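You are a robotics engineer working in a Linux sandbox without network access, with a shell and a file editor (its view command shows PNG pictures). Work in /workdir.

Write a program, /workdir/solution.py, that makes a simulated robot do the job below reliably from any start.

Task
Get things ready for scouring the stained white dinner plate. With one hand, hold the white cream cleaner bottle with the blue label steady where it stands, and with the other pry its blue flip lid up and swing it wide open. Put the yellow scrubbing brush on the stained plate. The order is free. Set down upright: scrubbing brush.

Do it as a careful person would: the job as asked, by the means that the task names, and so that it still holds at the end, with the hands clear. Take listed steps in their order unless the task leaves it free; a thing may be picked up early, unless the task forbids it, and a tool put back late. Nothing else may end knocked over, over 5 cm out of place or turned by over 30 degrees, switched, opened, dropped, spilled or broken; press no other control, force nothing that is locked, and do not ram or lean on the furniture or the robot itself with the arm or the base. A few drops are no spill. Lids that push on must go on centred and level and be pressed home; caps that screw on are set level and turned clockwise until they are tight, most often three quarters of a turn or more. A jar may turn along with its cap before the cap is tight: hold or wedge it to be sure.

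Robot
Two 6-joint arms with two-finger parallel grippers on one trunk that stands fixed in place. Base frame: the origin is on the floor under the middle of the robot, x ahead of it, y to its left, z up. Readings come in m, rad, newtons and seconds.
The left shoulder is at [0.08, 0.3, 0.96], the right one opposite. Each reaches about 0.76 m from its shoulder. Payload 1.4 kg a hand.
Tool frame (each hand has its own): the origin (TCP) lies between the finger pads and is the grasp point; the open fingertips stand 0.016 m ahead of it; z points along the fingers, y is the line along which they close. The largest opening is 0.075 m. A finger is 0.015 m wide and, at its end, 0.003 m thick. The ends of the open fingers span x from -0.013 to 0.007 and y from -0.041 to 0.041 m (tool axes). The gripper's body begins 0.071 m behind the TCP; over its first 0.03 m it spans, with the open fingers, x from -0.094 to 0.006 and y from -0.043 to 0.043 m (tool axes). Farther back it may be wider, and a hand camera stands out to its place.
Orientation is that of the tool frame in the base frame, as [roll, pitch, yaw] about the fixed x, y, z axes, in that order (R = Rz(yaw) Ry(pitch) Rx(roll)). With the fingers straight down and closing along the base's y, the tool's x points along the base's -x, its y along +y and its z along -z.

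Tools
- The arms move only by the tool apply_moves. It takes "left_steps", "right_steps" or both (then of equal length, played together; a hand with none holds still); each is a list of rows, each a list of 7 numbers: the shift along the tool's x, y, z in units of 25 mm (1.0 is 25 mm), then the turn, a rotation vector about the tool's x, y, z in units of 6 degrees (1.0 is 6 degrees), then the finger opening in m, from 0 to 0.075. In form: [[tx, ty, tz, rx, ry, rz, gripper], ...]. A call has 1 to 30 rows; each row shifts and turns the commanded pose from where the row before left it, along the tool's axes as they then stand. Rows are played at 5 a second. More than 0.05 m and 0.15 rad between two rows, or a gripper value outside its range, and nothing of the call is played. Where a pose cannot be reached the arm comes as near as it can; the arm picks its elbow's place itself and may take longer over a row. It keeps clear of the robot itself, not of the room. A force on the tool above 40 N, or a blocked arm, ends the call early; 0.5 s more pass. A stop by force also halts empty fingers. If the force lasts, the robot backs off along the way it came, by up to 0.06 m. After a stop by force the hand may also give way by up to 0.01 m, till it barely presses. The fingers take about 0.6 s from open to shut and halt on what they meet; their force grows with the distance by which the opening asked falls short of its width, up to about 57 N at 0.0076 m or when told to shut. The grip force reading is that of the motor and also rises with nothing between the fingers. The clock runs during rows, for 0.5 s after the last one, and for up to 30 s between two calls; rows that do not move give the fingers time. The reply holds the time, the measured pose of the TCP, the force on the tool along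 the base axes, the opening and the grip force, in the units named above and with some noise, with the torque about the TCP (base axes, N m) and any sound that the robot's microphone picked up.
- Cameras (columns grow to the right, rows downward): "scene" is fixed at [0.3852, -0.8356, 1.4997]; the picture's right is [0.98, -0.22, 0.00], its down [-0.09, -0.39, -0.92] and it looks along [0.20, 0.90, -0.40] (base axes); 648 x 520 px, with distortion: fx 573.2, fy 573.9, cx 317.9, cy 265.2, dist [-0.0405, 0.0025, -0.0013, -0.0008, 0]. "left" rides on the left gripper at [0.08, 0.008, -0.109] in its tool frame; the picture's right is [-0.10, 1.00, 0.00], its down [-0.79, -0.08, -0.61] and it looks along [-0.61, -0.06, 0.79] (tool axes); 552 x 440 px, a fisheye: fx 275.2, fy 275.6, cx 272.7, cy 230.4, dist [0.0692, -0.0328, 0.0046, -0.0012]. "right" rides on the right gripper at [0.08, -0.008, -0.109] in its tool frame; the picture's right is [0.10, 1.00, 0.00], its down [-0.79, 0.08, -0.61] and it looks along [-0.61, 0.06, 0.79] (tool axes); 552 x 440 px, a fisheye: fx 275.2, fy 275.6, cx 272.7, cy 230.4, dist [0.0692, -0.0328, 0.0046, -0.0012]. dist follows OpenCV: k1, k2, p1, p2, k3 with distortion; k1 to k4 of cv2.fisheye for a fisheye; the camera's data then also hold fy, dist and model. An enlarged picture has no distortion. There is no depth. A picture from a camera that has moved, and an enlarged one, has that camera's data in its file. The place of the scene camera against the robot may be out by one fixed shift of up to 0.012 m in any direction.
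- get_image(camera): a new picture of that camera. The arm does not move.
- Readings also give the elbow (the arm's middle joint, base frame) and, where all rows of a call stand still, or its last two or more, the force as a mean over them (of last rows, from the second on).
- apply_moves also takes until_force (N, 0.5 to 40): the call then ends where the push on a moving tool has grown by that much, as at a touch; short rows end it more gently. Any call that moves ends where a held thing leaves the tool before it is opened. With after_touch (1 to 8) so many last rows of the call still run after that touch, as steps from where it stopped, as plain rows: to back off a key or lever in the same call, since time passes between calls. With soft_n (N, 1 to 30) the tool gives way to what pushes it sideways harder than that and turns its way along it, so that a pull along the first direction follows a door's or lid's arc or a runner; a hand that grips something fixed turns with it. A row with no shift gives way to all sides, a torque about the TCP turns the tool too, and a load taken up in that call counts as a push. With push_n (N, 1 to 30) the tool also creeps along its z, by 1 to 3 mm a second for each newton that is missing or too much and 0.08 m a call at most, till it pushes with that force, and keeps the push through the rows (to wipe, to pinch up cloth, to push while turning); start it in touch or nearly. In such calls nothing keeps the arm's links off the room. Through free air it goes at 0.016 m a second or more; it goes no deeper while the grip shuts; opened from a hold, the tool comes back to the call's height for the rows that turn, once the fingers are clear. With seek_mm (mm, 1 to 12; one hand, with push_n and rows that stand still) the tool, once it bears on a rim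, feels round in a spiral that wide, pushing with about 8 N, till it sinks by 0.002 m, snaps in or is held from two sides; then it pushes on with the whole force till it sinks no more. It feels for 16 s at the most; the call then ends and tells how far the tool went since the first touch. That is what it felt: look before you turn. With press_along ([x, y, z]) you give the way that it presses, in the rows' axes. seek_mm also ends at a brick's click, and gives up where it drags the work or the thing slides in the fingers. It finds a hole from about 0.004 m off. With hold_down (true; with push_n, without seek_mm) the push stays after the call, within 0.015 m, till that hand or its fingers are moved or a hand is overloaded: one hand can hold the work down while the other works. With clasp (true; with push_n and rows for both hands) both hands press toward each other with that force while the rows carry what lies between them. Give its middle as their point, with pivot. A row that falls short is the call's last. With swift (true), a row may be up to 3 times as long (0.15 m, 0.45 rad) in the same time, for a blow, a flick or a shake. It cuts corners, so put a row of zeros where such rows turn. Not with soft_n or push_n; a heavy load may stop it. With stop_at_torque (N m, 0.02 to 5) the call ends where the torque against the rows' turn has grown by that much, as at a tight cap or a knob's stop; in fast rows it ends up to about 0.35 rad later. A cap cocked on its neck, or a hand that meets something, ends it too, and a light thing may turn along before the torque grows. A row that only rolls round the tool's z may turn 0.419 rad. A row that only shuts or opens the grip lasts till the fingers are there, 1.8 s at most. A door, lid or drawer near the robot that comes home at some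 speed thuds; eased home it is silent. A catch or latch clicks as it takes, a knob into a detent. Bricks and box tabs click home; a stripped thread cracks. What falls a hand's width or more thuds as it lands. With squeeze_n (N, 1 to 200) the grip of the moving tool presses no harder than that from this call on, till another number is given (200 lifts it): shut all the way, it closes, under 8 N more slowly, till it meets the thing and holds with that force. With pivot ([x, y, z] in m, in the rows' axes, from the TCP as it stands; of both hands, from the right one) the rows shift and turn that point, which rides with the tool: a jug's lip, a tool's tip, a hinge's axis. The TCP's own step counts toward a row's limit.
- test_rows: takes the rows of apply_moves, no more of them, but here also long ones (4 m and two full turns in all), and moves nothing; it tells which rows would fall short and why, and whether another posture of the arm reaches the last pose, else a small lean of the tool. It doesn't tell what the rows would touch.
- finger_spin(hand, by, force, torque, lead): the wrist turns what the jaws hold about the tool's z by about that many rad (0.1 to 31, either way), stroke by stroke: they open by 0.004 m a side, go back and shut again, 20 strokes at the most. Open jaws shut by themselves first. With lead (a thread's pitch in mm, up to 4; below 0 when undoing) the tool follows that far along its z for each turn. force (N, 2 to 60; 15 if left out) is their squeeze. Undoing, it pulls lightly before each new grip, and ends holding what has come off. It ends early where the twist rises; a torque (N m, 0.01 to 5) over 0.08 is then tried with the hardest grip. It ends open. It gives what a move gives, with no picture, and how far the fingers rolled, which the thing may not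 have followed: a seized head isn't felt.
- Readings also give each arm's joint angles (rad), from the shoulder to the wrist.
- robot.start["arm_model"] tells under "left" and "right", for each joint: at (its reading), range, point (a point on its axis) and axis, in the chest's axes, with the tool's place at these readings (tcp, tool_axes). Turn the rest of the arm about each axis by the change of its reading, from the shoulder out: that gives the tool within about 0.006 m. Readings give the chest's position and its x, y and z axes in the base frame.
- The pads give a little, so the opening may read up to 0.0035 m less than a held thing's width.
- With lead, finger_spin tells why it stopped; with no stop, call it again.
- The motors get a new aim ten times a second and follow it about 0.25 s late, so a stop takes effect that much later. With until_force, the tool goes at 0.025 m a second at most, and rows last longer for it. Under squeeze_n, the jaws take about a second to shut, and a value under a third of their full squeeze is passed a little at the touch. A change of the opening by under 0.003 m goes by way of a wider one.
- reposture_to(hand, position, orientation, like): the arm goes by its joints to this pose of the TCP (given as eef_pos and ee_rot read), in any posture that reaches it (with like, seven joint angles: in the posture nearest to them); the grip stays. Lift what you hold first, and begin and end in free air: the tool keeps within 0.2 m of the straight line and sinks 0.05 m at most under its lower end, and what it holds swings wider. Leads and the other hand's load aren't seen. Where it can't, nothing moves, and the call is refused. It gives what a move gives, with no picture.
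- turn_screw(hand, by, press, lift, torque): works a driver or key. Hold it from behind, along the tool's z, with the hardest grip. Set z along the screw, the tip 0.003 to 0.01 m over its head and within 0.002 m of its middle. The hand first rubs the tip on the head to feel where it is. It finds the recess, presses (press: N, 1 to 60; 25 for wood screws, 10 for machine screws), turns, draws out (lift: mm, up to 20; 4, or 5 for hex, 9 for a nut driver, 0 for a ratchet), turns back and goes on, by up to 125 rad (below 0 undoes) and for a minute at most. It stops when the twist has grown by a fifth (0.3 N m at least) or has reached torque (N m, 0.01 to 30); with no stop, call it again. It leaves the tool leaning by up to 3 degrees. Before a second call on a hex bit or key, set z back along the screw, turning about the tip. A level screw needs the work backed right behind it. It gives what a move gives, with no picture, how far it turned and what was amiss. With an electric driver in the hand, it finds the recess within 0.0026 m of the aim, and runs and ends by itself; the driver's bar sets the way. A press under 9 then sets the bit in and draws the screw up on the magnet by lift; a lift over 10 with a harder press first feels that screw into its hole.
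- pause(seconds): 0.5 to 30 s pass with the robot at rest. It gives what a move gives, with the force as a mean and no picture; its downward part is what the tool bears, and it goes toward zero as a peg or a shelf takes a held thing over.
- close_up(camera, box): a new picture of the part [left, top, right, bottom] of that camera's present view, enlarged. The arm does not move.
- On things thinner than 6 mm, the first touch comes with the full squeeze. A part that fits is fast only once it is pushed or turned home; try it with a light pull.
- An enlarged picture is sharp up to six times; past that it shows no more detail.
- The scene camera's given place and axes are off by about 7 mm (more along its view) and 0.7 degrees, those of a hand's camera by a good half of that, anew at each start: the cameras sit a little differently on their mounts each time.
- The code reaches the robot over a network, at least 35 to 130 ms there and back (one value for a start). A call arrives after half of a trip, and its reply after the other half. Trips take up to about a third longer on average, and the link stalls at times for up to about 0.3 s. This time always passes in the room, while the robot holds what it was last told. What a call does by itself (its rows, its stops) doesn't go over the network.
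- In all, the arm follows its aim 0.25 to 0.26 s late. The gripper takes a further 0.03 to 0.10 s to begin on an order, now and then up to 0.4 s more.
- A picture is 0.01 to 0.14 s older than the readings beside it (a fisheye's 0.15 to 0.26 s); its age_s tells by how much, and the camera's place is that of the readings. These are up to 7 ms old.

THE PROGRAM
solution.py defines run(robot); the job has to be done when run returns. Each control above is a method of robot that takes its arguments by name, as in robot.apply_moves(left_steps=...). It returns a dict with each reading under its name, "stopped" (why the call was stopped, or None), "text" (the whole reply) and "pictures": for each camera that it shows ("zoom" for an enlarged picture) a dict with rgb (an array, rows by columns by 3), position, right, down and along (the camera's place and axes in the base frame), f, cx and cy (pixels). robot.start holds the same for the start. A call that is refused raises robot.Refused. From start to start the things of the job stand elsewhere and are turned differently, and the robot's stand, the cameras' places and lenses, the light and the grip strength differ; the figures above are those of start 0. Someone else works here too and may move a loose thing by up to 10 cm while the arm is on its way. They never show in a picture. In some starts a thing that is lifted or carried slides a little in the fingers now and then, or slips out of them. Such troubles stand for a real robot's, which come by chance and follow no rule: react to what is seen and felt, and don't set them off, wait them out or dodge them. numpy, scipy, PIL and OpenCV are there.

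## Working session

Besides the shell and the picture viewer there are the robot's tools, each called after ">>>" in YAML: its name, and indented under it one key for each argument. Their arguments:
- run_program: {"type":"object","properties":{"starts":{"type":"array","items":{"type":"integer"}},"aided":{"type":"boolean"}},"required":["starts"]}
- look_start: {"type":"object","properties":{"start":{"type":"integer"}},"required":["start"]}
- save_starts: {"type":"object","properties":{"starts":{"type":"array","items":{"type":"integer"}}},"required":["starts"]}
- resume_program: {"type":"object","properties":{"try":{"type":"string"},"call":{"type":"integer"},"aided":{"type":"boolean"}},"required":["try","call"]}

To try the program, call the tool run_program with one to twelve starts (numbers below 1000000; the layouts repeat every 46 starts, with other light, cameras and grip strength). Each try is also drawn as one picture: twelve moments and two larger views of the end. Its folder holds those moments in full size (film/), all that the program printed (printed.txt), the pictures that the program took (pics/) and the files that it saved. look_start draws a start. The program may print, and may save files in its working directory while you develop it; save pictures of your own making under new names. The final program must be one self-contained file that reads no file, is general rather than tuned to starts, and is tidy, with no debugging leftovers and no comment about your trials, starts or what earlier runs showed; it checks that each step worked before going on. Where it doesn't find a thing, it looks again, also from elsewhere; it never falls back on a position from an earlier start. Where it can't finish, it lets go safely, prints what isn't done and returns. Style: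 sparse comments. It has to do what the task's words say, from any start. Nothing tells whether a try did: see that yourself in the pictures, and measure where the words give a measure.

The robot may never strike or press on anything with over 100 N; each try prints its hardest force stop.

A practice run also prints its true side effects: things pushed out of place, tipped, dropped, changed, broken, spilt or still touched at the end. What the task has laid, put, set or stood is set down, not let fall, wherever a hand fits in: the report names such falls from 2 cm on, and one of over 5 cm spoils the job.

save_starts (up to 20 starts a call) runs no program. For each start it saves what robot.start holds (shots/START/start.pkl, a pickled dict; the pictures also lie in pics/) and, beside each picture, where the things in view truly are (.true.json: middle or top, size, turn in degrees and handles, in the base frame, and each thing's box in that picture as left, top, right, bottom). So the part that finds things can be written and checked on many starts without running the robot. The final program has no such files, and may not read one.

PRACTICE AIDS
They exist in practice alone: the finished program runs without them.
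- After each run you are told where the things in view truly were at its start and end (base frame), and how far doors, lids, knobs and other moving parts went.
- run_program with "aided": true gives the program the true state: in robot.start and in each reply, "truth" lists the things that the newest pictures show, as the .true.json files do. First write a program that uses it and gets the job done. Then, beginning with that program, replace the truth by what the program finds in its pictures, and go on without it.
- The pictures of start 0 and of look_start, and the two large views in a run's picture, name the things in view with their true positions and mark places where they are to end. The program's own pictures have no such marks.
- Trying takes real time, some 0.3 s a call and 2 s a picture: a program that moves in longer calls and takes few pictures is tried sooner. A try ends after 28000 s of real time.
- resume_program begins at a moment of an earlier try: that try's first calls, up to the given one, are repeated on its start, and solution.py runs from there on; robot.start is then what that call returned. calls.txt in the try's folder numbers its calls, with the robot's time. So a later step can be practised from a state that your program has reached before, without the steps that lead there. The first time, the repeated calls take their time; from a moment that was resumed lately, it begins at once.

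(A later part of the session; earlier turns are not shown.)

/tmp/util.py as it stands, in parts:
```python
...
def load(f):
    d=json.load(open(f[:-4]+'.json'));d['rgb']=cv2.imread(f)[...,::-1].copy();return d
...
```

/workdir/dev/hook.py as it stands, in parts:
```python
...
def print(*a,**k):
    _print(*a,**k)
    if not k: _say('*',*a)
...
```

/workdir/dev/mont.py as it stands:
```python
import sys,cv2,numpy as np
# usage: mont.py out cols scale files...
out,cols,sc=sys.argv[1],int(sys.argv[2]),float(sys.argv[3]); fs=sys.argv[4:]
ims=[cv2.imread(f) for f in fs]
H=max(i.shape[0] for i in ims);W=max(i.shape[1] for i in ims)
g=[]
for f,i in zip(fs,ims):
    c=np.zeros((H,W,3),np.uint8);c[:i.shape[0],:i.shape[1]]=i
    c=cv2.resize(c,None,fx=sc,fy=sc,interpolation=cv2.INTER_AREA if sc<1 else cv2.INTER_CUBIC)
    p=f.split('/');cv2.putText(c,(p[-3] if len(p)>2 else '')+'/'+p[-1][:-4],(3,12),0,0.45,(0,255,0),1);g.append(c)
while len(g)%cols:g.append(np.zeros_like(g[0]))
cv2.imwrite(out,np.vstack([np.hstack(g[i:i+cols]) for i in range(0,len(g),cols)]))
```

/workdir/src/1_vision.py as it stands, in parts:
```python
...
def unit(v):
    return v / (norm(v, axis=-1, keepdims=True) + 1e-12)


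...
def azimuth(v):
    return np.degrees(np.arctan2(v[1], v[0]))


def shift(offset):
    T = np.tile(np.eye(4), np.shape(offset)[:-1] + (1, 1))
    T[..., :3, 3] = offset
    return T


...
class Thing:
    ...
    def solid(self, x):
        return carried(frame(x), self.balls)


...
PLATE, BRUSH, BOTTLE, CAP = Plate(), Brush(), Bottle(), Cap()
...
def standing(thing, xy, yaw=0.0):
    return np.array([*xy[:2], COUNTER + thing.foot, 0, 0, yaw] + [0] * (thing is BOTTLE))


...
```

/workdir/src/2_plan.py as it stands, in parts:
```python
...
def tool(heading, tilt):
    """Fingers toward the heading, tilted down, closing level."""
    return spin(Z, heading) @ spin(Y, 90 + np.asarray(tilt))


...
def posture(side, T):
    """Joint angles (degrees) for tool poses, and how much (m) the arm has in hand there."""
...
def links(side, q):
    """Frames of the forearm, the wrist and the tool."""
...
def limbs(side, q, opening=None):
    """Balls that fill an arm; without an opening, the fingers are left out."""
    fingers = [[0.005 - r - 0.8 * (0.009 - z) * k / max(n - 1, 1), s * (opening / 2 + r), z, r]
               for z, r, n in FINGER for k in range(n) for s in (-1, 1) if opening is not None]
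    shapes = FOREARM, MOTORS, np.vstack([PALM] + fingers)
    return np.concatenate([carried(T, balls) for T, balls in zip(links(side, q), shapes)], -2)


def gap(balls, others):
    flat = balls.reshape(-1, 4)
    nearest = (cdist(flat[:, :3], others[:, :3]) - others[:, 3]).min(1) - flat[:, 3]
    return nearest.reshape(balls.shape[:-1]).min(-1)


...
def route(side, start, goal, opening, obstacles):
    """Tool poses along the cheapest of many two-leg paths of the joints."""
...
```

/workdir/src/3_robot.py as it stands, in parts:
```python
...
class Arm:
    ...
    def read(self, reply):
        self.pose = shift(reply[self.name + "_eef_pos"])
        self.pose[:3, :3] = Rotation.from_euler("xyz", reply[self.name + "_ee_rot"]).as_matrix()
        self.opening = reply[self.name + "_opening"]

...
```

>>> run_program:
  starts: [9,11,13,17,19,22,23,24]
  aided: true

```text
start 9: the program ran to its end; ended at 282 s after 189 calls; force stops 0; side effects: none; picture: runs/034_start9/film.png
truly, at the start (base frame, m): cream cleaner middle [0.517, 0.169, 1.003], turned -75.0 degrees; cream cleaner flip lid middle [0.517, 0.169, 1.11], turned to -0.0 degrees (shut 0.0, open 150.0); scrubbing brush middle [0.402, -0.146, 0.942], turned 75.0 degrees; dinner plate middle [0.685, -0.246, 0.912], turned -103.0 degrees; dishwasher power button middle [0.345, 0.08, 0.771], slid to -0.0 (shut 0.0, open 0.002); dishwasher start button middle [0.345, -0.26, 0.771], slid to -0.0 (shut 0.0, open 0.002); dishwasher program dial middle [0.336, 0.02, 0.777], turned to 0.0 degrees (shut 0.0, open 240.0); middle cupboard drawer middle [0.556, -0.586, 0.771], slid to 0.0 (shut 0.0, open 0.473); bottle cap middle [0.706, 0.494, 1.019], turned -135.0 degrees; pull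 nozzle middle [0.706, 0.494, 1.037], slid to -0.0 (shut 0.0, open 0.004); washing-up liquid bottle middle [0.704, 0.494, 0.966], turned -135.0 degrees
truly, at the end (base frame, m): cream cleaner middle [0.515, 0.17, 1.003], turned -77.0 degrees; cream cleaner flip lid middle [0.553, 0.179, 1.114], turned to 147.5 degrees (shut 0.0, open 150.0); scrubbing brush middle [0.684, -0.25, 0.948], turned 5.0 degrees; dinner plate middle [0.685, -0.246, 0.912], turned -102.0 degrees; dishwasher start button middle [0.345, -0.26, 0.771], slid to -0.0 (shut 0.0, open 0.002); dishwasher power button middle [0.345, 0.08, 0.771], slid to -0.0 (shut 0.0, open 0.002)
truly, parts that move: cream cleaner flip lid turns from 0 (shut) to 150 (open) degrees: -0 at the start, -0 to 147.5 on the way, 147.5 at the end; dishwasher power button slides from 0 (shut) to 2 (open) mm: -0 at the start, -0 to -0 on the way, -0 at the end; dishwasher start button slides from 0 (shut) to 2 (open) mm: -0 at the start, -0 to -0 on the way, -0 at the end; dishwasher program dial turns from 0 (shut) to 240 (open) degrees: 0 at the start, 0 to 0 on the way, 0 at the end; middle cupboard drawer slides from 0 (shut) to 473 (open) mm: 0 at the start, 0 to 0 on the way, 0 at the end; pull nozzle slides from 0 (shut) to 4 (open) mm: -0 at the start, -0 to -0 on the way, -0 at the end

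start 11: the program ran to its end; ended at 345 s after 261 calls; force stops 0; side effects: used plate was pushed out of place; picture: runs/034_start11/film.png
truly, at the start (base frame, m): cream cleaner middle [0.43, 0.216, 1.003], turned 111.0 degrees; cream cleaner flip lid middle [0.43, 0.216, 1.11], turned to -0.0 degrees (shut 0.0, open 150.0); scrubbing brush middle [0.47, 0.047, 0.942], turned -178.0 degrees; dinner plate middle [0.74, -0.008, 0.912], turned -6.0 degrees; dishwasher power button middle [0.395, 0.23, 0.771], slid to -0.0 (shut 0.0, open 0.002); dishwasher start button middle [0.395, -0.11, 0.771], slid to -0.0 (shut 0.0, open 0.002); dishwasher program dial middle [0.386, 0.17, 0.777], turned to 0.0 degrees (shut 0.0, open 240.0); middle cupboard drawer middle [0.606, -0.436, 0.771], slid to 0.0 (shut 0.0, open 0.473)
truly, at the end (base frame, m): cream cleaner middle [0.43, 0.214, 1.003], turned 111.0 degrees; cream cleaner flip lid middle [0.393, 0.2, 1.114], turned to 150.0 degrees (shut 0.0, open 150.0); scrubbing brush middle [0.719, -0.004, 0.942], turned 165.0 degrees; dinner plate middle [0.931, 0.01, 0.912], turned 6.0 degrees; dishwasher program dial middle [0.386, 0.17, 0.777], turned to 0.0 degrees (shut 0.0, open 240.0); dishwasher start button middle [0.395, -0.11, 0.771], slid to -0.0 (shut 0.0, open 0.002)
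truly, parts that move: cream cleaner flip lid turns from 0 (shut) to 150 (open) degrees: -0 at the start, -0 to 150 on the way, 150 at the end; dishwasher power button slides from 0 (shut) to 2 (open) mm: -0 at the start, -0 to -0 on the way, -0 at the end; dishwasher start button slides from 0 (shut) to 2 (open) mm: -0 at the start, -0 to -0 on the way, -0 at the end; dishwasher program dial turns from 0 (shut) to 240 (open) degrees: 0 at the start, 0 to 0 on the way, 0 at the end; middle cupboard drawer slides from 0 (shut) to 473 (open) mm: 0 at the start, 0 to 0 on the way, 0 at the end
the left hand was stopped: stopped in row 2 (left hand): the held thing left the tool; the commanded pose is now the measured one
the brush or the plate is out of reach
the brush or the plate is out of reach
the brush or the plate is out of reach
the brush or the plate is out of reach
the brush or the plate is out of reach
Not done: the brush does not stand on the plate.

start 13: the program ran to its end; ended at 286 s after 188 calls; force stops 0; side effects: none; picture: runs/034_start13/film.png
truly, at the start (base frame, m): cream cleaner middle [0.5, 0.199, 1.003], turned -76.0 degrees; cream cleaner flip lid middle [0.5, 0.199, 1.11], turned to -0.0 degrees (shut 0.0, open 150.0); scrubbing brush middle [0.525, 0.039, 0.942], turned -24.0 degrees; dinner plate middle [0.77, -0.006, 0.912], turned -90.0 degrees; dishwasher power button middle [0.395, 0.28, 0.771], slid to -0.0 (shut 0.0, open 0.002); dishwasher program dial middle [0.386, 0.22, 0.777], turned to 0.0 degrees (shut 0.0, open 240.0); dishwasher start button middle [0.395, -0.06, 0.771], slid to -0.0 (shut 0.0, open 0.002); middle cupboard drawer middle [0.606, -0.386, 0.771], slid to 0.0 (shut 0.0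, open 0.473); teaspoon middle [0.65, -0.55, 0.907], turned -90.0 degrees
truly, at the end (base frame, m): cream cleaner middle [0.498, 0.198, 1.003], turned -78.0 degrees; cream cleaner flip lid middle [0.535, 0.206, 1.117], turned to 139.7 degrees (shut 0.0, open 150.0); scrubbing brush middle [0.768, -0.008, 0.948], turned 13.0 degrees; dinner plate middle [0.77, -0.006, 0.912], turned -90.0 degrees; dishwasher program dial middle [0.386, 0.22, 0.777], turned to 0.0 degrees (shut 0.0, open 240.0)
truly, parts that move: cream cleaner flip lid turns from 0 (shut) to 150 (open) degrees: -0 at the start, -0 to 139.7 on the way, 139.7 at the end; dishwasher power button slides from 0 (shut) to 2 (open) mm: -0 at the start, -0 to -0 on the way, -0 at the end; dishwasher program dial turns from 0 (shut) to 240 (open) degrees: 0 at the start, 0 to 0 on the way, 0 at the end; dishwasher start button slides from 0 (shut) to 2 (open) mm: -0 at the start, -0 to -0 on the way, -0 at the end; middle cupboard drawer slides from 0 (shut) to 473 (open) mm: 0 at the start, 0 to 0 on the way, 0 at the end

start 17: the program ran to its end; ended at 363 s after 283 calls; force stops 0; side effects: scrubbing brush tipped; used plate was pushed out of place; picture: runs/034_start17/film.png
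truly, at the start (base frame, m): cream cleaner middle [0.458, 0.106, 1.003], turned -31.0 degrees; cream cleaner flip lid middle [0.458, 0.106, 1.11], turned to -0.0 degrees (shut 0.0, open 150.0); scrubbing brush middle [0.54, -0.135, 0.942], turned -45.0 degrees; dinner plate middle [0.77, -0.23, 0.912], turned -90.0 degrees; dishwasher power button middle [0.395, 0.23, 0.771], slid to -0.0 (shut 0.0, open 0.002); dishwasher program dial middle [0.386, 0.17, 0.777], turned to 0.0 degrees (shut 0.0, open 240.0); dishwasher start button middle [0.395, -0.11, 0.771], slid to -0.0 (shut 0.0, open 0.002); middle cupboard drawer middle [0.606, -0.436, 0.771], slid to 0.0 (shut 0.0, open 0.473)
truly, at the end (base frame, m): cream cleaner middle [0.46, 0.103, 1.003], turned -31.0 degrees; cream cleaner flip lid middle [0.48, 0.136, 1.116], turned to 142.4 degrees (shut 0.0, open 150.0); scrubbing brush middle [0.805, -0.119, 0.926], turned 3.0 degrees; dinner plate middle [0.867, -0.365, 0.912], turned -127.0 degrees; dishwasher power button middle [0.395, 0.23, 0.771], slid to -0.0 (shut 0.0, open 0.002); dishwasher program dial middle [0.386, 0.17, 0.777], turned to 0.0 degrees (shut 0.0, open 240.0); dishwasher start button middle [0.395, -0.11, 0.771], slid to -0.0 (shut 0.0, open 0.002)
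truly, parts that move: cream cleaner flip lid turns from 0 (shut) to 150 (open) degrees: -0 at the start, -0 to 142.4 on the way, 142.4 at the end; dishwasher power button slides from 0 (shut) to 2 (open) mm: -0 at the start, -0 to -0 on the way, -0 at the end; dishwasher program dial turns from 0 (shut) to 240 (open) degrees: 0 at the start, 0 to 0 on the way, 0 at the end; dishwasher start button slides from 0 (shut) to 2 (open) mm: -0 at the start, -0 to -0 on the way, -0 at the end; middle cupboard drawer slides from 0 (shut) to 473 (open) mm: 0 at the start, 0 to 0 on the way, 0 at the end
the fingers missed the brush's handle
the brush or the plate is out of reach
the brush or the plate is out of reach
the brush or the plate is out of reach
the brush or the plate is out of reach
the brush or the plate is out of reach
Not done: the brush does not stand on the plate.

start 19: the program ran to its end; ended at 262 s after 181 calls; force stops 0; side effects: none; picture: runs/034_start19/film.png
truly, at the start (base frame, m): cream cleaner middle [0.407, 0.122, 1.003], turned 13.0 degrees; cream cleaner flip lid middle [0.407, 0.122, 1.11], turned to -0.0 degrees (shut 0.0, open 150.0); scrubbing brush middle [0.527, -0.021, 0.942], turned -173.0 degrees; dinner plate middle [0.77, -0.162, 0.912], turned -90.0 degrees; dishwasher power button middle [0.395, 0.18, 0.771], slid to -0.0 (shut 0.0, open 0.002); dishwasher start button middle [0.395, -0.16, 0.771], slid to -0.0 (shut 0.0, open 0.002); dishwasher program dial middle [0.386, 0.12, 0.777], turned to 0.0 degrees (shut 0.0, open 240.0); middle cupboard drawer middle [0.606, -0.486, 0.771], slid to 0.0 (shut 0.0, open 0.473)
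truly, at the end (base frame, m): cream cleaner middle [0.408, 0.122, 1.003], turned 12.0 degrees; cream cleaner flip lid middle [0.4, 0.16, 1.115], turned to 144.1 degrees (shut 0.0, open 150.0); scrubbing brush middle [0.766, -0.166, 0.948], turned -172.0 degrees; dinner plate middle [0.77, -0.162, 0.912], turned -90.0 degrees; dishwasher start button middle [0.395, -0.16, 0.771], slid to -0.0 (shut 0.0, open 0.002); dishwasher program dial middle [0.386, 0.12, 0.777], turned to 0.0 degrees (shut 0.0, open 240.0)
truly, parts that move: cream cleaner flip lid turns from 0 (shut) to 150 (open) degrees: -0 at the start, -0 to 144.1 on the way, 144.1 at the end; dishwasher power button slides from 0 (shut) to 2 (open) mm: -0 at the start, -0 to -0 on the way, -0 at the end; dishwasher start button slides from 0 (shut) to 2 (open) mm: -0 at the start, -0 to -0 on the way, -0 at the end; dishwasher program dial turns from 0 (shut) to 240 (open) degrees: 0 at the start, 0 to 0 on the way, 0 at the end; middle cupboard drawer slides from 0 (shut) to 473 (open) mm: 0 at the start, 0 to 0 on the way, 0 at the end

start 22: the program ran to its end; ended at 275 s after 183 calls; force stops 0; side effects: none; picture: runs/034_start22/film.png
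truly, at the start (base frame, m): cream cleaner middle [0.492, 0.198, 1.003], turned 49.0 degrees; cream cleaner flip lid middle [0.492, 0.198, 1.11], turned to -0.0 degrees (shut 0.0, open 150.0); scrubbing brush middle [0.506, -0.078, 0.942], turned -122.0 degrees; dinner plate middle [0.82, -0.185, 0.912], turned -90.0 degrees; dishwasher start button middle [0.445, -0.26, 0.771], slid to -0.0 (shut 0.0, open 0.002); dishwasher power button middle [0.445, 0.08, 0.771], slid to -0.0 (shut 0.0, open 0.002); dishwasher program dial middle [0.436, 0.02, 0.777], turned to 0.0 degrees (shut 0.0, open 240.0)
truly, at the end (base frame, m): cream cleaner middle [0.493, 0.198, 1.003], turned 49.0 degrees; cream cleaner flip lid middle [0.464, 0.223, 1.115], turned to 144.1 degrees (shut 0.0, open 150.0); scrubbing brush middle [0.798, -0.188, 0.955], turned 174.0 degrees; dinner plate middle [0.817, -0.185, 0.912], turned -90.0 degrees; dishwasher start button middle [0.445, -0.26, 0.771], slid to -0.0 (shut 0.0, open 0.002)
truly, parts that move: cream cleaner flip lid turns from 0 (shut) to 150 (open) degrees: -0 at the start, -0 to 144.1 on the way, 144.1 at the end; dishwasher start button slides from 0 (shut) to 2 (open) mm: -0 at the start, -0 to -0 on the way, -0 at the end; dishwasher power button slides from 0 (shut) to 2 (open) mm: -0 at the start, -0 to -0 on the way, -0 at the end; dishwasher program dial turns from 0 (shut) to 240 (open) degrees: 0 at the start, 0 to 0 on the way, 0 at the end; pull nozzle slides from 0 (shut) to 4 (open) mm: -0 at the start, -0 to -0 on the way, -0 at the end
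the brush has been moved

start 23: the program ran to its end; ended at 278 s after 194 calls; force stops 0; side effects: none; picture: runs/034_start23/film.png
truly, at the start (base frame, m): cream cleaner middle [0.534, 0.281, 1.003], turned -112.0 degrees; cream cleaner flip lid middle [0.534, 0.281, 1.11], turned to -0.0 degrees (shut 0.0, open 150.0); scrubbing brush middle [0.503, 0.029, 0.942], turned -25.0 degrees; dinner plate middle [0.77, -0.09, 0.912], turned -90.0 degrees; dishwasher power button middle [0.395, 0.23, 0.771], slid to -0.0 (shut 0.0, open 0.002); dishwasher program dial middle [0.386, 0.17, 0.777], turned to 0.0 degrees (shut 0.0, open 240.0); dishwasher start button middle [0.395, -0.11, 0.771], slid to -0.0 (shut 0.0, open 0.002); middle cupboard drawer middle [0.606, -0.436, 0.771], slid to 0.0 (shut 0.0, open 0.473)
truly, at the end (base frame, m): cream cleaner middle [0.535, 0.283, 1.003], turned -112.0 degrees; cream cleaner flip lid middle [0.569, 0.269, 1.118], turned to 137.6 degrees (shut 0.0, open 150.0); scrubbing brush middle [0.753, -0.087, 0.955], turned 12.0 degrees; dinner plate middle [0.77, -0.09, 0.912], turned -90.0 degrees; dishwasher program dial middle [0.386, 0.17, 0.777], turned to 0.0 degrees (shut 0.0, open 240.0)
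truly, parts that move: cream cleaner flip lid turns from 0 (shut) to 150 (open) degrees: -0 at the start, -0 to 137.6 on the way, 137.6 at the end; dishwasher power button slides from 0 (shut) to 2 (open) mm: -0 at the start, -0 to -0 on the way, -0 at the end; dishwasher program dial turns from 0 (shut) to 240 (open) degrees: 0 at the start, 0 to 0 on the way, 0 at the end; dishwasher start button slides from 0 (shut) to 2 (open) mm: -0 at the start, -0 to -0 on the way, -0 at the end; middle cupboard drawer slides from 0 (shut) to 473 (open) mm: 0 at the start, 0 to 0 on the way, 0 at the end; pull nozzle slides from 0 (shut) to 4 (open) mm: -0 at the start, -0 to -0 on the way, -0 at the end

start 24: the program ran to its end; ended at 229 s after 157 calls; force stops 0; side effects: none; picture: runs/034_start24/film.png
truly, at the start (base frame, m): cream cleaner middle [0.516, 0.172, 1.003], turned 76.0 degrees; cream cleaner flip lid middle [0.516, 0.172, 1.11], turned to -0.0 degrees (shut 0.0, open 150.0); scrubbing brush middle [0.579, -0.039, 0.942], turned 41.0 degrees; dinner plate middle [0.82, -0.16, 0.912], turned -90.0 degrees; dishwasher start button middle [0.445, -0.26, 0.771], slid to -0.0 (shut 0.0, open 0.002); dishwasher power button middle [0.445, 0.08, 0.771], slid to -0.0 (shut 0.0, open 0.002); dishwasher program dial middle [0.436, 0.02, 0.777], turned to 0.0 degrees (shut 0.0, open 240.0)
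truly, at the end (base frame, m): cream cleaner middle [0.516, 0.174, 1.003], turned 76.0 degrees; cream cleaner flip lid middle [0.477, 0.183, 1.114], turned to 150.0 degrees (shut 0.0, open 150.0); scrubbing brush middle [0.792, -0.165, 0.956], turned 8.0 degrees; dinner plate middle [0.82, -0.16, 0.912], turned -90.0 degrees; dishwasher start button middle [0.445, -0.26, 0.771], slid to -0.0 (shut 0.0, open 0.002)
truly, parts that move: cream cleaner flip lid turns from 0 (shut) to 150 (open) degrees: -0 at the start, -0 to 150 on the way, 150 at the end; dishwasher start button slides from 0 (shut) to 2 (open) mm: -0 at the start, -0 to -0 on the way, -0 at the end; dishwasher power button slides from 0 (shut) to 2 (open) mm: -0 at the start, -0 to -0 on the way, -0 at the end; dishwasher program dial turns from 0 (shut) to 240 (open) degrees: 0 at the start, 0 to 0 on the way, 0 at the end; pull nozzle slides from 0 (shut) to 4 (open) mm: -0 at the start, -0 to -0 on the way, -0 at the end
```

```bash
cd /workdir && for s in 11 17; do echo == $s; awk '/plan brush inf/{exit} 1' runs/034_start$s/dbg.txt | grep -v "Bottle\|mount\|settle" | cut -c1-125; done
```

```text
== 11
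fit01 c12 Plate q0.97 [753 0 908|0.1 0.2 0.7] true [740 -8 900|0.0 0.0 -6.0] S 0.04
fit03 c16 Brush q0.95 [483 58 897|-0.2 -0.2 181.6] true [470 47 900|0.0 0.0 -178.0] S 0.04
plan brush 4.7 1 h-172 t18 r24 [735 8 911|0.0 0.0 146.6]
fit04 c19 Brush q0.95 [483 57 897|-0.1 -0.1 181.7] true [470 47 900|0.0 0.0 -178.0] S 0.11
fit05 c21 Brush q0.95 [483 57 897|-0.1 -0.1 181.8] true [470 47 900|0.0 0.0 -178.0] S 0.11
fit06 c22 Brush q0.93 [468 37 911|-0.2 -0.8 181.1] true [470 47 900|0.0 0.0 -178.0] H 0.05
fit07 c25 Brush q0.89 [470 39 911|-0.8 -0.7 182.0] true [470 47 900|0.0 0.0 -178.0] H 0.015
fit08 c28 Brush q0.91 [469 39 911|0.2 -0.8 181.0] true [470 47 900|0.0 0.0 -178.0] H 0.015
  c31 jaws left (0,) 0.0259 [-0.4  0.7  0.4] [-0.3 -0.1 -0.1]
c34 apply_moves stopped in row 2 (left hand): the held thing left the tool; the commanded pose is now the measured one []
* the left hand was stopped: stopped in row 2 (left hand): the held thing left the tool; the commanded pose is now the measur
fit09 c39 Plate q0.97 [753 0 900|0.1 0.2 0.9] true [740 -8 900|0.0 0.0 -6.0] S 0.04
fit11 c43 Brush q0.95 [464 36 899|-0.6 0.8 209.2] true [452 30 900|0.0 0.0 -152.0] S 0.04
plan brush 4.9 1 h176 t20 r-12 [726 12 911|0.0 0.0 166.6]
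fit12 c46 Brush q0.96 [464 37 899|-0.3 0.7 208.9] true [452 30 900|0.0 0.0 -152.0] S 0.11
fit13 c48 Brush q0.96 [464 37 899|-0.4 0.7 209.0] true [452 30 900|0.0 0.0 -152.0] S 0.11
fit14 c49 Brush q0.92 [447 20 905|-0.6 -0.0 207.2] true [452 30 900|0.0 0.0 -152.0] H 0.05
fit15 c52 Brush q0.86 [449 22 905|-1.2 0.3 207.5] true [452 30 900|0.0 0.0 -152.0] H 0.015
fit16 c57 Brush q0.83 [449 22 907|-1.2 0.2 207.0] true [452 30 900|0.0 0.0 -152.0] H 0.015
  c64 jaws left (0,) 0.0259 [0.1 0.  0. ] [-0.1  0.1 -0.3]
  carry [-13, -1, 8, -1, -1, -2, 0, -1, -2, -5, -6]
fit17 c82 Plate q0.31 [887 67 900|0.5 0.0 -20.5] true [927 8 900|0.0 0.0 4.0] S 0.11
fit18 c83 Brush q0.85 [738 24 941|-1.9 3.6 165.5] true [726 13 940|3.0 0.0 165.0] S 0.05
  lower 7 [-5.  -2.7  1.1] [ 0.5 -1.1 -0.1] 0.0259
fit19 c101 Plate q0.32 [820 76 907|0.7 -0.2 1.8] true [931 10 900|0.0 0.0 6.0] S 0.04
fit20 c102 Plate q0.72 [945 20 899|0.2 0.2 0.4] true [931 10 900|0.0 0.0 6.0] S 0.04
fit22 c106 Brush q0.96 [733 10 896|0.2 -0.2 165.3] true [719 -4 900|0.0 0.0 165.0] S 0.04
plan brush 381.8 1 h-170 t13 r36 [898 35 911|0.0 0.0 142.4]
* the brush or the plate is out of reach
fit23 c108 Plate q0.71 [945 19 900|0.2 0.3 0.3] true [931 10 900|0.0 0.0 6.0] S 0.04
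fit25 c112 Brush q0.96 [733 9 897|0.2 -0.0 165.5] true [719 -4 900|0.0 0.0 165.0] S 0.04
plan brush 381.5 1 h-170 t13 r36 [897 34 911|0.0 0.0 142.4]
* the brush or the plate is out of reach
fit26 c114 Plate q0.71 [945 20 900|0.2 0.3 0.5] true [931 10 900|0.0 0.0 6.0] S 0.04
fit28 c118 Brush q0.96 [733 9 897|0.1 -0.3 165.1] true [719 -4 900|0.0 0.0 165.0] S 0.04
plan brush 381.5 1 h-170 t13 r36 [897 35 911|0.0 0.0 142.4]
* the brush or the plate is out of reach
fit29 c120 Plate q0.71 [945 19 900|0.2 0.3 0.7] true [931 10 900|0.0 0.0 6.0] S 0.04
fit31 c124 Brush q0.96 [733 9 897|0.2 -0.1 165.4] true [719 -4 900|0.0 0.0 165.0] S 0.04
plan brush 381.6 1 h-170 t13 r36 [898 35 911|0.0 0.0 142.4]
* the brush or the plate is out of reach
fit32 c126 Plate q0.71 [945 19 900|0.2 0.3 0.5] true [931 10 900|0.0 0.0 6.0] S 0.04
fit34 c130 Brush q0.96 [733 8 897|0.1 -0.1 165.5] true [719 -4 900|0.0 0.0 165.0] S 0.04
plan brush 381.5 1 h-170 t13 r36 [897 35 911|0.0 0.0 142.4]
* the brush or the plate is out of reach
fit35 c132 Plate q0.71 [945 19 900|0.2 0.3 0.6] true [931 10 900|0.0 0.0 6.0] S 0.04
fit37 c136 Brush q0.96 [733 8 897|0.2 0.0 165.7] true [719 -4 900|0.0 0.0 165.0] S 0.04
plan hold 2.4 -1 h0 t4 r0 z-89
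  c168 jaws right (0, 40) 0.0451 [-0.6 -0.9  0.1] [ 0.2  0.2 -0.7]
fit47 c184 Cap q0.94 [426 212 1115|1.1 -2.6 107.7|-0] true [428 215 1106|1.0 0.0 112.0|-0] H 
fit48 c187 Cap q0.97 [426 211 1115|1.1 -2.4 107.0|-0] true [428 215 1106|1.0 0.0 112.0|-0] H 
fit49 c190 Cap q0.96 [426 212 1115|1.2 -2.4 106.4|-0] true [428 215 1106|1.0 0.0 112.0|-0] H 
fit50 c193 Cap q0.96 [426 211 1115|1.1 -2.3 105.8|-0] true [428 215 1106|1.0 0.0 112.0|-0] H 
  c194 jaws left (0, 200) 0.0388 [-0.  -0.5  0. ] [0.2 0.  0. ]
fit51 c197 Cap q0.82 [422 215 1118|1.0 -2.5 109.2|35] true [429 216 1106|0.0 0.0 111.0|35] H 
fit52 c200 Cap q0.83 [427 212 1115|1.4 -2.1 109.6|34] true [429 216 1106|0.0 0.0 111.0|35] H 
fit53 c203 Cap q0.85 [427 212 1115|1.4 -2.3 110.2|34] true [429 216 1106|0.0 0.0 111.0|35] H 
  c204 jaws left (0, 12) 0.0395 [-0.1  0.6 -0. ] [-0.3 -0.   0.1]
fit54 c207 Cap q0.73 [420 213 1115|-0.1 -0.6 111.4|60] true [430 215 1106|0.0 0.0 111.0|60] H 
fit55 c210 Cap q0.84 [427 211 1115|1.5 -2.3 110.3|59] true [429 215 1106|0.0 0.0 111.0|60] H 
fit56 c213 Cap q0.76 [426 211 1115|0.8 -2.5 111.7|58] true [429 215 1106|0.0 0.0 111.0|60] H 
  c214 jaws left (0, 12) 0.0395 [-0.2  1.9  0.2] [-0.5 -0.1  0. ]
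fit57 c217 Cap q0.83 [419 213 1114|-0.2 -0.4 111.5|82] true [430 215 1106|0.0 0.0 111.0|81] H 
fit58 c220 Cap q0.89 [428 211 1115|1.3 -2.2 111.1|79] true [429 215 1106|0.0 0.0 111.0|81] H 
fit59 c223 Cap q0.92 [426 212 1116|1.5 -3.6 111.6|77] true [429 215 1106|0.0 0.0 111.0|81] H 
  c224 jaws left (0, 12) 0.0395 [ 0.5  0.3 -0. ] [-0.1 -0.1  0.1]
fit60 c227 Cap q0.90 [419 214 1114|0.3 -1.1 111.2|101] true [430 215 1106|0.0 0.0 111.0|102] H 
fit61 c230 Cap q0.89 [428 211 1116|1.0 -2.7 109.8|103] true [429 215 1106|0.0 0.0 111.0|102] H 
fit62 c233 Cap q0.88 [429 211 1116|1.3 -2.7 110.4|103] true [429 215 1106|0.0 0.0 111.0|102] H 
  c234 jaws left (0, 12) 0.0403 [ 0.1 -0.2  0. ] [-0.  0.  0.]
fit63 c237 Cap q0.92 [422 212 1117|1.3 -2.2 111.5|118] true [430 214 1106|1.0 0.0 111.0|122] H 
fit64 c240 Cap q0.89 [428 210 1118|1.7 -4.9 111.3|118] true [430 214 1106|1.0 0.0 111.0|122] H 
fit65 c243 Cap q0.88 [427 210 1117|1.5 -4.4 111.2|119] true [430 214 1106|1.0 0.0 111.0|122] H 
  c244 jaws left (0, 12) 0.0403 [0.2 0.2 0.1] [-0.1  0.1  0.1]
fit66 c247 Cap q0.88 [423 212 1118|-0.2 -2.4 112.4|150] true [431 213 1106|1.0 0.0 111.0|150] H 
fit67 c256 Plate q0.71 [945 20 900|0.2 0.3 0.7] true [931 10 900|0.0 0.0 6.0] S 0.04
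fit69 c259 Cap q0.96 [444 214 1107|0.5 -0.1 113.6|150] true [430 214 1106|0.0 0.0 111.0|150] S 
fit70 c261 Brush q0.95 [733 9 897|0.2 0.0 165.6] true [719 -4 900|0.0 0.0 165.0] S 0.04
* Not done: the brush does not stand on the plate.
== 17
fit01 c12 Plate q0.98 [770 -237 901|-0.6 0.0 -0.0] true [770 -230 900|0.0 0.0 -90.0] S 0.04
fit03 c16 Brush q0.96 [540 -146 901|-1.0 -0.5 313.5] true [540 -135 900|0.0 0.0 -45.0] S 0.04
plan brush 1.6 -1 h6 t24 r12 [760 -238 911|0.0 0.0 5.1]
fit04 c19 Brush q0.96 [540 -145 901|-0.8 -0.5 313.7] true [540 -135 900|0.0 0.0 -45.0] S 0.11
fit05 c21 Brush q0.97 [540 -145 901|-0.8 -0.5 313.7] true [540 -135 900|0.0 0.0 -45.0] S 0.11
fit06 c22 Brush q0.93 [539 -125 900|3.6 0.6 315.0] true [540 -135 900|0.0 0.0 -45.0] H 0.05
fit07 c27 Brush q0.91 [541 -128 901|4.3 -0.5 314.6] true [540 -135 900|0.0 0.0 -45.0] H 0.015
fit08 c32 Brush q0.89 [542 -130 903|4.1 -1.1 314.6] true [540 -135 900|0.0 0.0 -45.0] H 0.015
  c35 jaws right (0,) 0.026 [-0.2  0.4  0. ] [-0.2 -0.1 -0.1]
  carry [-11, 0, 6, -1, 0, 3, -3, -3, -4, -4, -1]
fit09 c53 Plate q0.33 [796 -260 899|-0.7 0.8 -20.6] true [867 -365 900|0.0 0.0 -127.0] S 0.11
fit10 c54 Brush q0.79 [754 -243 933|0.2 4.4 5.5] true [757 -238 929|4.0 0.0 5.0] S 0.05
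  lower 6 [-4.4 -0.  -0.9] [-0.2 -1.4 -0.2] 0.026
fit11 c71 Plate q0.33 [807 -238 909|0.3 -0.6 14.5] true [867 -365 900|0.0 0.0 -127.0] S 0.04
fit12 c72 Plate q0.34 [397 567 902|0.1 1.2 -4.4] true [867 -365 900|0.0 0.0 -127.0] S 0.04
fit13 c73 Plate q0.30 [238 332 919|0.0 -0.3 -1.0] true [867 -365 900|0.0 0.0 -127.0] S 0.04
fit14 c74 Plate q0.28 [208 399 896|0.5 -0.7 -1.4] true [867 -365 900|0.0 0.0 -127.0] S 0.04
fit15 c76 Plate q0.27 [784 -171 933|-0.1 -2.4 2.7] true [867 -365 900|0.0 0.0 -127.0] H 0.04
fit16 c77 Plate q0.31 [825 -212 932|5.5 -0.1 0.2] true [867 -365 900|0.0 0.0 -127.0] H 0.04
fit17 c78 Plate q0.39 [400 491 905|-0.8 2.2 -7.4] true [867 -365 900|0.0 0.0 -127.0] H 0.04
fit18 c79 Plate q0.36 [237 -198 883|-3.0 2.4 -2.9] true [867 -365 900|0.0 0.0 -127.0] H 0.04
fit19 c81 Plate q0.39 [654 -319 993|-0.6 4.2 -1.7] true [867 -365 900|0.0 0.0 -127.0] H 0.04
fit20 c82 Plate q0.91 [879 -365 920|0.6 -1.0 -0.1] true [867 -365 900|0.0 0.0 -127.0] H 0.04
fit22 c86 Brush q0.48 [757 -107 850|-1.1 3.4 186.4] true [755 -147 879|106.0 0.0 6.0] S 0.04
fit23 c87 Brush q0.44 [758 -164 885|0.4 -1.7 6.0] true [755 -147 879|106.0 0.0 6.0] S 0.04
fit24 c88 Brush q0.18 [436 206 897|-1.4 -1.4 274.6] true [755 -147 879|106.0 0.0 6.0] S 0.04
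plan brush 29.6 -1 h-170 t13 r36 [830 -361 911|0.0 0.0 155.4]
fit25 c91 Brush q0.38 [735 -191 900|0.3 -0.6 180.4] true [755 -147 879|106.0 0.0 6.0] S 0.11
fit26 c93 Brush q0.39 [735 -191 900|0.4 -0.7 180.6] true [755 -147 879|106.0 0.0 6.0] S 0.11
fit27 c94 Brush q0.46 [766 -130 896|0.3 -3.4 191.5] true [755 -147 879|106.0 0.0 6.0] H 0.05
fit28 c101 Brush q0.35 [762 -141 912|0.7 -5.6 191.0] true [760 -150 882|101.0 0.0 7.0] H 0.015
fit29 c104 Brush q0.34 [763 -134 917|2.2 -6.6 189.7] true [780 -144 890|92.0 0.0 6.0] H 0.015
  c107 jaws right (0,) 0.0 [ 0.8 -1.1 -0.3] [0.2 0.1 0.2]
* the fingers missed the brush's handle
fit30 c112 Plate q0.97 [866 -374 899|-0.0 0.0 -3.3] true [867 -365 900|0.0 0.0 -127.0] S 0.04
fit32 c116 Brush q0.47 [814 -74 845|1.4 0.2 188.1] true [805 -119 879|106.0 0.0 3.0] S 0.04
fit33 c117 Brush q0.47 [802 -122 877|-0.3 4.2 12.8] true [805 -119 879|106.0 0.0 3.0] S 0.04
fit34 c118 Brush q0.19 [436 212 894|-1.5 -2.2 274.5] true [805 -119 879|106.0 0.0 3.0] S 0.04
```

```bash
cd /workdir && R=runs/034_start17; ls $R/film | tr '\n' ' '; sed -n 53,71p $R/calls.txt | tr '\n' ';'; ls $R/pics/*scene.png | head -5; python dev/mont.py dev/m.png 3 0.7 $R/fit08.jpg $R/fit09.jpg $R/fit10.jpg $R/fit11.jpg $R/fit22.jpg runs/034_start11/fit18.jpg
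```

```text
00_0s.png 01_24s.png 02_75s.png 03_105s.png 04_146s.png 05_154s.png 06_161s.png 07_210s.png 08_250s.png 09_294s.png 10_359s.png 11_363s.png 53 75.5 s close_up;54 75.7 s close_up;55 76.6 s apply_moves;56 79.1 s apply_moves;57 79.9 s apply_moves;58 82.3 s apply_moves;59 83.4 s apply_moves;60 85.8 s apply_moves;61 86.9 s apply_moves;62 88.2 s apply_moves;63 89.4 s apply_moves;64 90.7 s apply_moves;65 91.9 s apply_moves;66 92.9 s apply_moves;67 94.4 s apply_moves;68 96.6 s apply_moves;69 101.9 s apply_moves;70 102.1 s get_image;71 102.4 s close_up;runs/034_start17/pics/000_scene.png
runs/034_start17/pics/014_scene.png
runs/034_start17/pics/016_scene.png
runs/034_start17/pics/018_scene.png
runs/034_start17/pics/085_scene.png
```

View /workdir/dev/m.png

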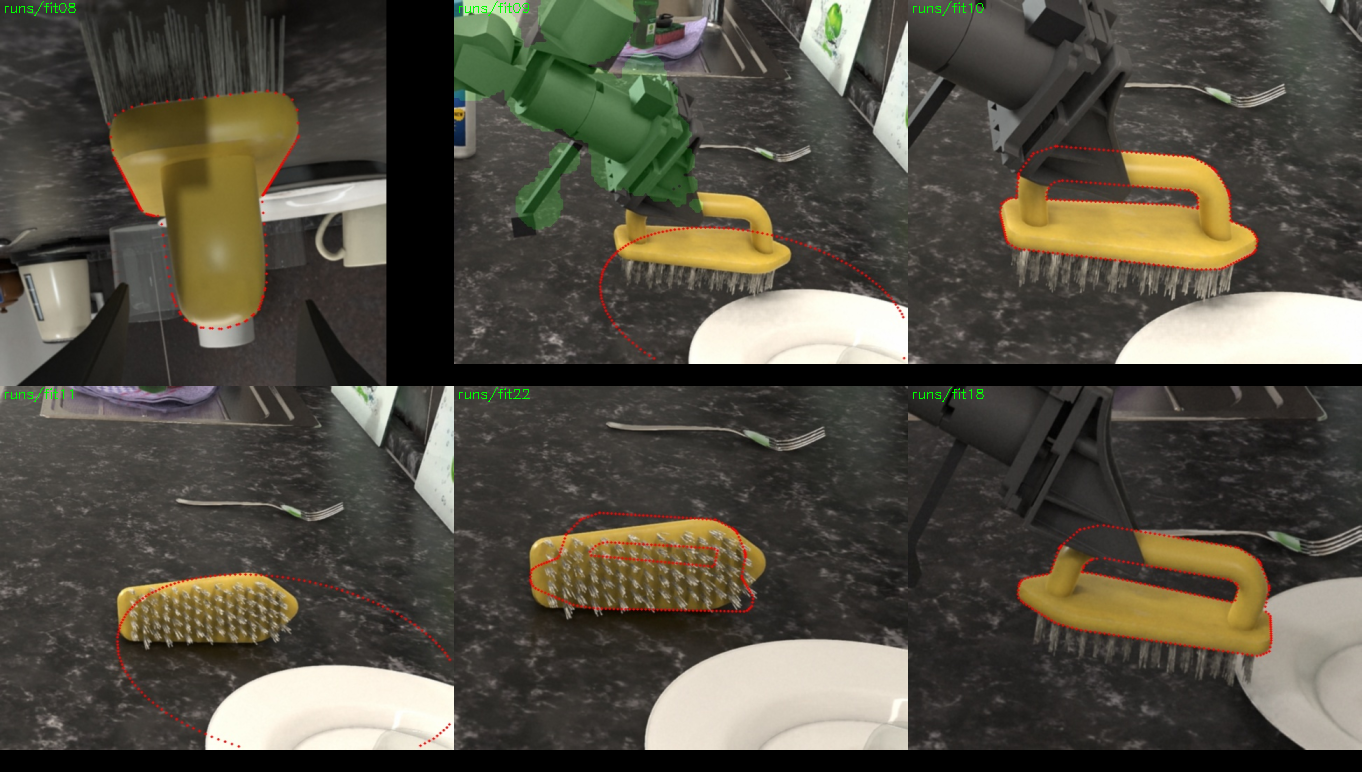

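```bash
cd /workdir && cat > dev/t21.py <<'EOF'
import sys,pickle,numpy as np
exec(open('src/1_vision.py').read()+open('src/2_plan.py').read())
np.set_printoptions(suppress=True,linewidth=200)
Q=pickle.load(open('runs/034_start17/q.pkl','rb'));side=-1
def d(P): return f'{(P[:3,3]*1e3).round(0)} h{azimuth(P[:3,2]):.0f} t{np.degrees(np.arcsin(-P[2,2])):.0f} r{np.degrees(np.arcsin(P[2,1])):.0f}'
ks=[k for k,q in enumerate(Q) if q[3]==0][:40]
k0=[k for k in ks if Q[k+1][3]!=0][0]
for k in range(k0-7,k0+3): print(k,Q[k][0],d(links(side,Q[k][1])[2]),'|',d(links(side,Q[k][2])[2]),Q[k][2].round(0))
aim=links(side,Q[k0+1][1])[2]
br=standing(BRUSH,[0.76,-0.238],5)
obs=np.vstack([BRUSH.solid(br),PLATE.solid(standing(PLATE,[.77,-.237])),BOTTLE.solid(standing(BOTTLE,[.458,.1],-31))])
rest=shift([0.27, 0.3 * side, 1.15]) @ tool(-25 * side, 48)
for P in route(side,aim,rest,0.06,obs)[:8]: print(d(P),gap(limbs(side,posture(side,P)[0],0.06),BRUSH.solid(br)).round(3))
EOF
python dev/t21.py
```

```text
39 1 [ 741. -236. 1021.] h13 t26 r16 | [ 741. -236. 1022.] h13 t26 r16 [ 2. 60. 28. 29. 10. 13.]
40 9 [ 741. -236. 1021.] h13 t26 r16 | [ 741. -235. 1040.] h13 t24 r16 [ 2. 58. 28. 28. 10. 13.]
41 1 [ 741. -235. 1030.] h13 t24 r16 | [ 742. -235. 1014.] h13 t25 r16 [ 2. 58. 33. 24. 10. 13.]
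42 1 [ 741. -235. 1020.] h13 t24 r16 | [ 743. -235. 1012.] h13 t24 r16 [ 2. 56. 39. 19. 10. 13.]
43 1 [ 741. -235. 1010.] h13 t24 r16 | [ 744. -235. 1010.] h13 t23 r16 [ 2. 55. 42. 16. 10. 13.]
44 1 [ 741. -235. 1000.] h13 t24 r16 | [ 746. -235. 1008.] h13 t22 r16 [ 2. 54. 45. 13. 10. 13.]
45 1 [ 741. -235.  990.] h13 t24 r16 | [ 748. -235. 1007.] h13 t20 r16 [ 2. 53. 48. 10. 10. 13.]
46 1 [ 741. -235. 1004.] h13 t24 r16 | [ 742. -236. 1008.] h13 t22 r16 [ 2. 53. 46. 14. 10. 13.]
47 2 [ 720. -240. 1082.] h13 t24 r16 | [ 721. -238. 1091.] h13 t22 r16 [ 2. 52. 29. 31. 10. 13.]
48 22 [ 270. -300. 1150.] h25 t48 r0 | [ 271. -303. 1145.] h24 t46 r-1 [-15. -27.  92.  79.  26. -32.]
[ 704. -248. 1094.] h13 t25 r14 0.098
[ 687. -257. 1105.] h14 t27 r13 0.112
[ 669. -265. 1116.] h14 t28 r12 0.127
[ 649. -272. 1126.] h14 t29 r10 0.143
[ 629. -279. 1136.] h14 t31 r9 0.16
[ 608. -285. 1144.] h15 t32 r8 0.178
[ 585. -290. 1151.] h15 t34 r7 0.195
[ 563. -295. 1158.] h15 t35 r6 0.214
```

```bash
cd /workdir && cat > dev/t22.py <<'EOF'
import sys,pickle,glob,numpy as np
exec(open('src/1_vision.py').read()+open('src/2_plan.py').read())
np.set_printoptions(suppress=True,linewidth=200)
for d in sorted(glob.glob('runs/03[34]_start*')):
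    Q=pickle.load(open(d+'/q.pkl','rb'))
    run=[]
    for k,q in enumerate(Q):
        if q[0]==1 and q[3]==0: run.append(k)
        else:
            if len(run)>=11: break
            run=[]
    if len(run)<11: print(d,'none');continue
    P0=links(1,Q[run[0]-1][2])[2]
    up=P0[:3,:3].T@Z
    L=[]
    for k in run[:11]:
        P=links(1,Q[k][2])[2];u=P[:3,:3]@up;f=unit(P[:3,2]*[1,1,0])
        L.append('%.0f/%.0f'%(np.degrees(u@f),np.degrees(u@np.cross(Z,f))))
    print(d[5:],' '.join(L))
EOF
python dev/t22.py
```

```text
033_start1 3/-0 3/-0 2/-0 2/-0 2/-0 2/-0 2/-0 2/0 2/-0 2/-0 1/-0
033_start27 1/-2 1/-2 4/-1 8/-1 10/1 11/2 11/3 10/3 8/3 6/2 3/0
033_start29 2/1 2/1 2/1 3/1 3/1 4/0 3/0 3/0 2/0 2/-0 1/-0
033_start33 1/3 1/3 5/2 9/1 12/-0 13/-2 13/-3 12/-4 10/-4 7/-2 2/0
033_start4 2/-1 2/-1 2/-0 2/-0 2/-0 2/-0 2/0 2/-0 2/-0 2/0 1/0
033_start8 0/-2 0/-1 4/-1 7/-1 9/-1 10/0 10/2 9/2 7/2 5/1 2/-0
034_start11 1/-2 1/-2 5/-0 9/0 11/1 13/2 13/3 12/4 10/4 7/3 4/0
034_start13 1/1 1/1 4/0 7/-0 9/-1 10/-2 10/-3 9/-3 7/-3 4/-2 2/0
034_start17 1/1 1/1 5/0 10/0 13/-1 14/-3 14/-5 13/-6 11/-7 7/-5 3/-3
034_start19 2/2 2/2 2/1 3/1 2/0 3/0 3/0 3/0 3/-0 2/0 2/-0
034_start22 2/-2 2/-2 2/-1 3/-1 3/-0 4/-0 4/0 4/0 3/0 3/1 3/0
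034_start23 1/2 1/2 3/1 6/1 7/0 8/-1 8/-1 8/-2 7/-2 5/-1 2/-0
034_start24 3/-1 3/-1 2/-0 3/-1 2/-0 2/-0 2/-0 2/-0 2/-0 2/0 2/0
034_start9 0/-1 1/-1 3/-1 6/-1 7/-1 8/0 8/1 7/2 6/2 4/1 2/0
```

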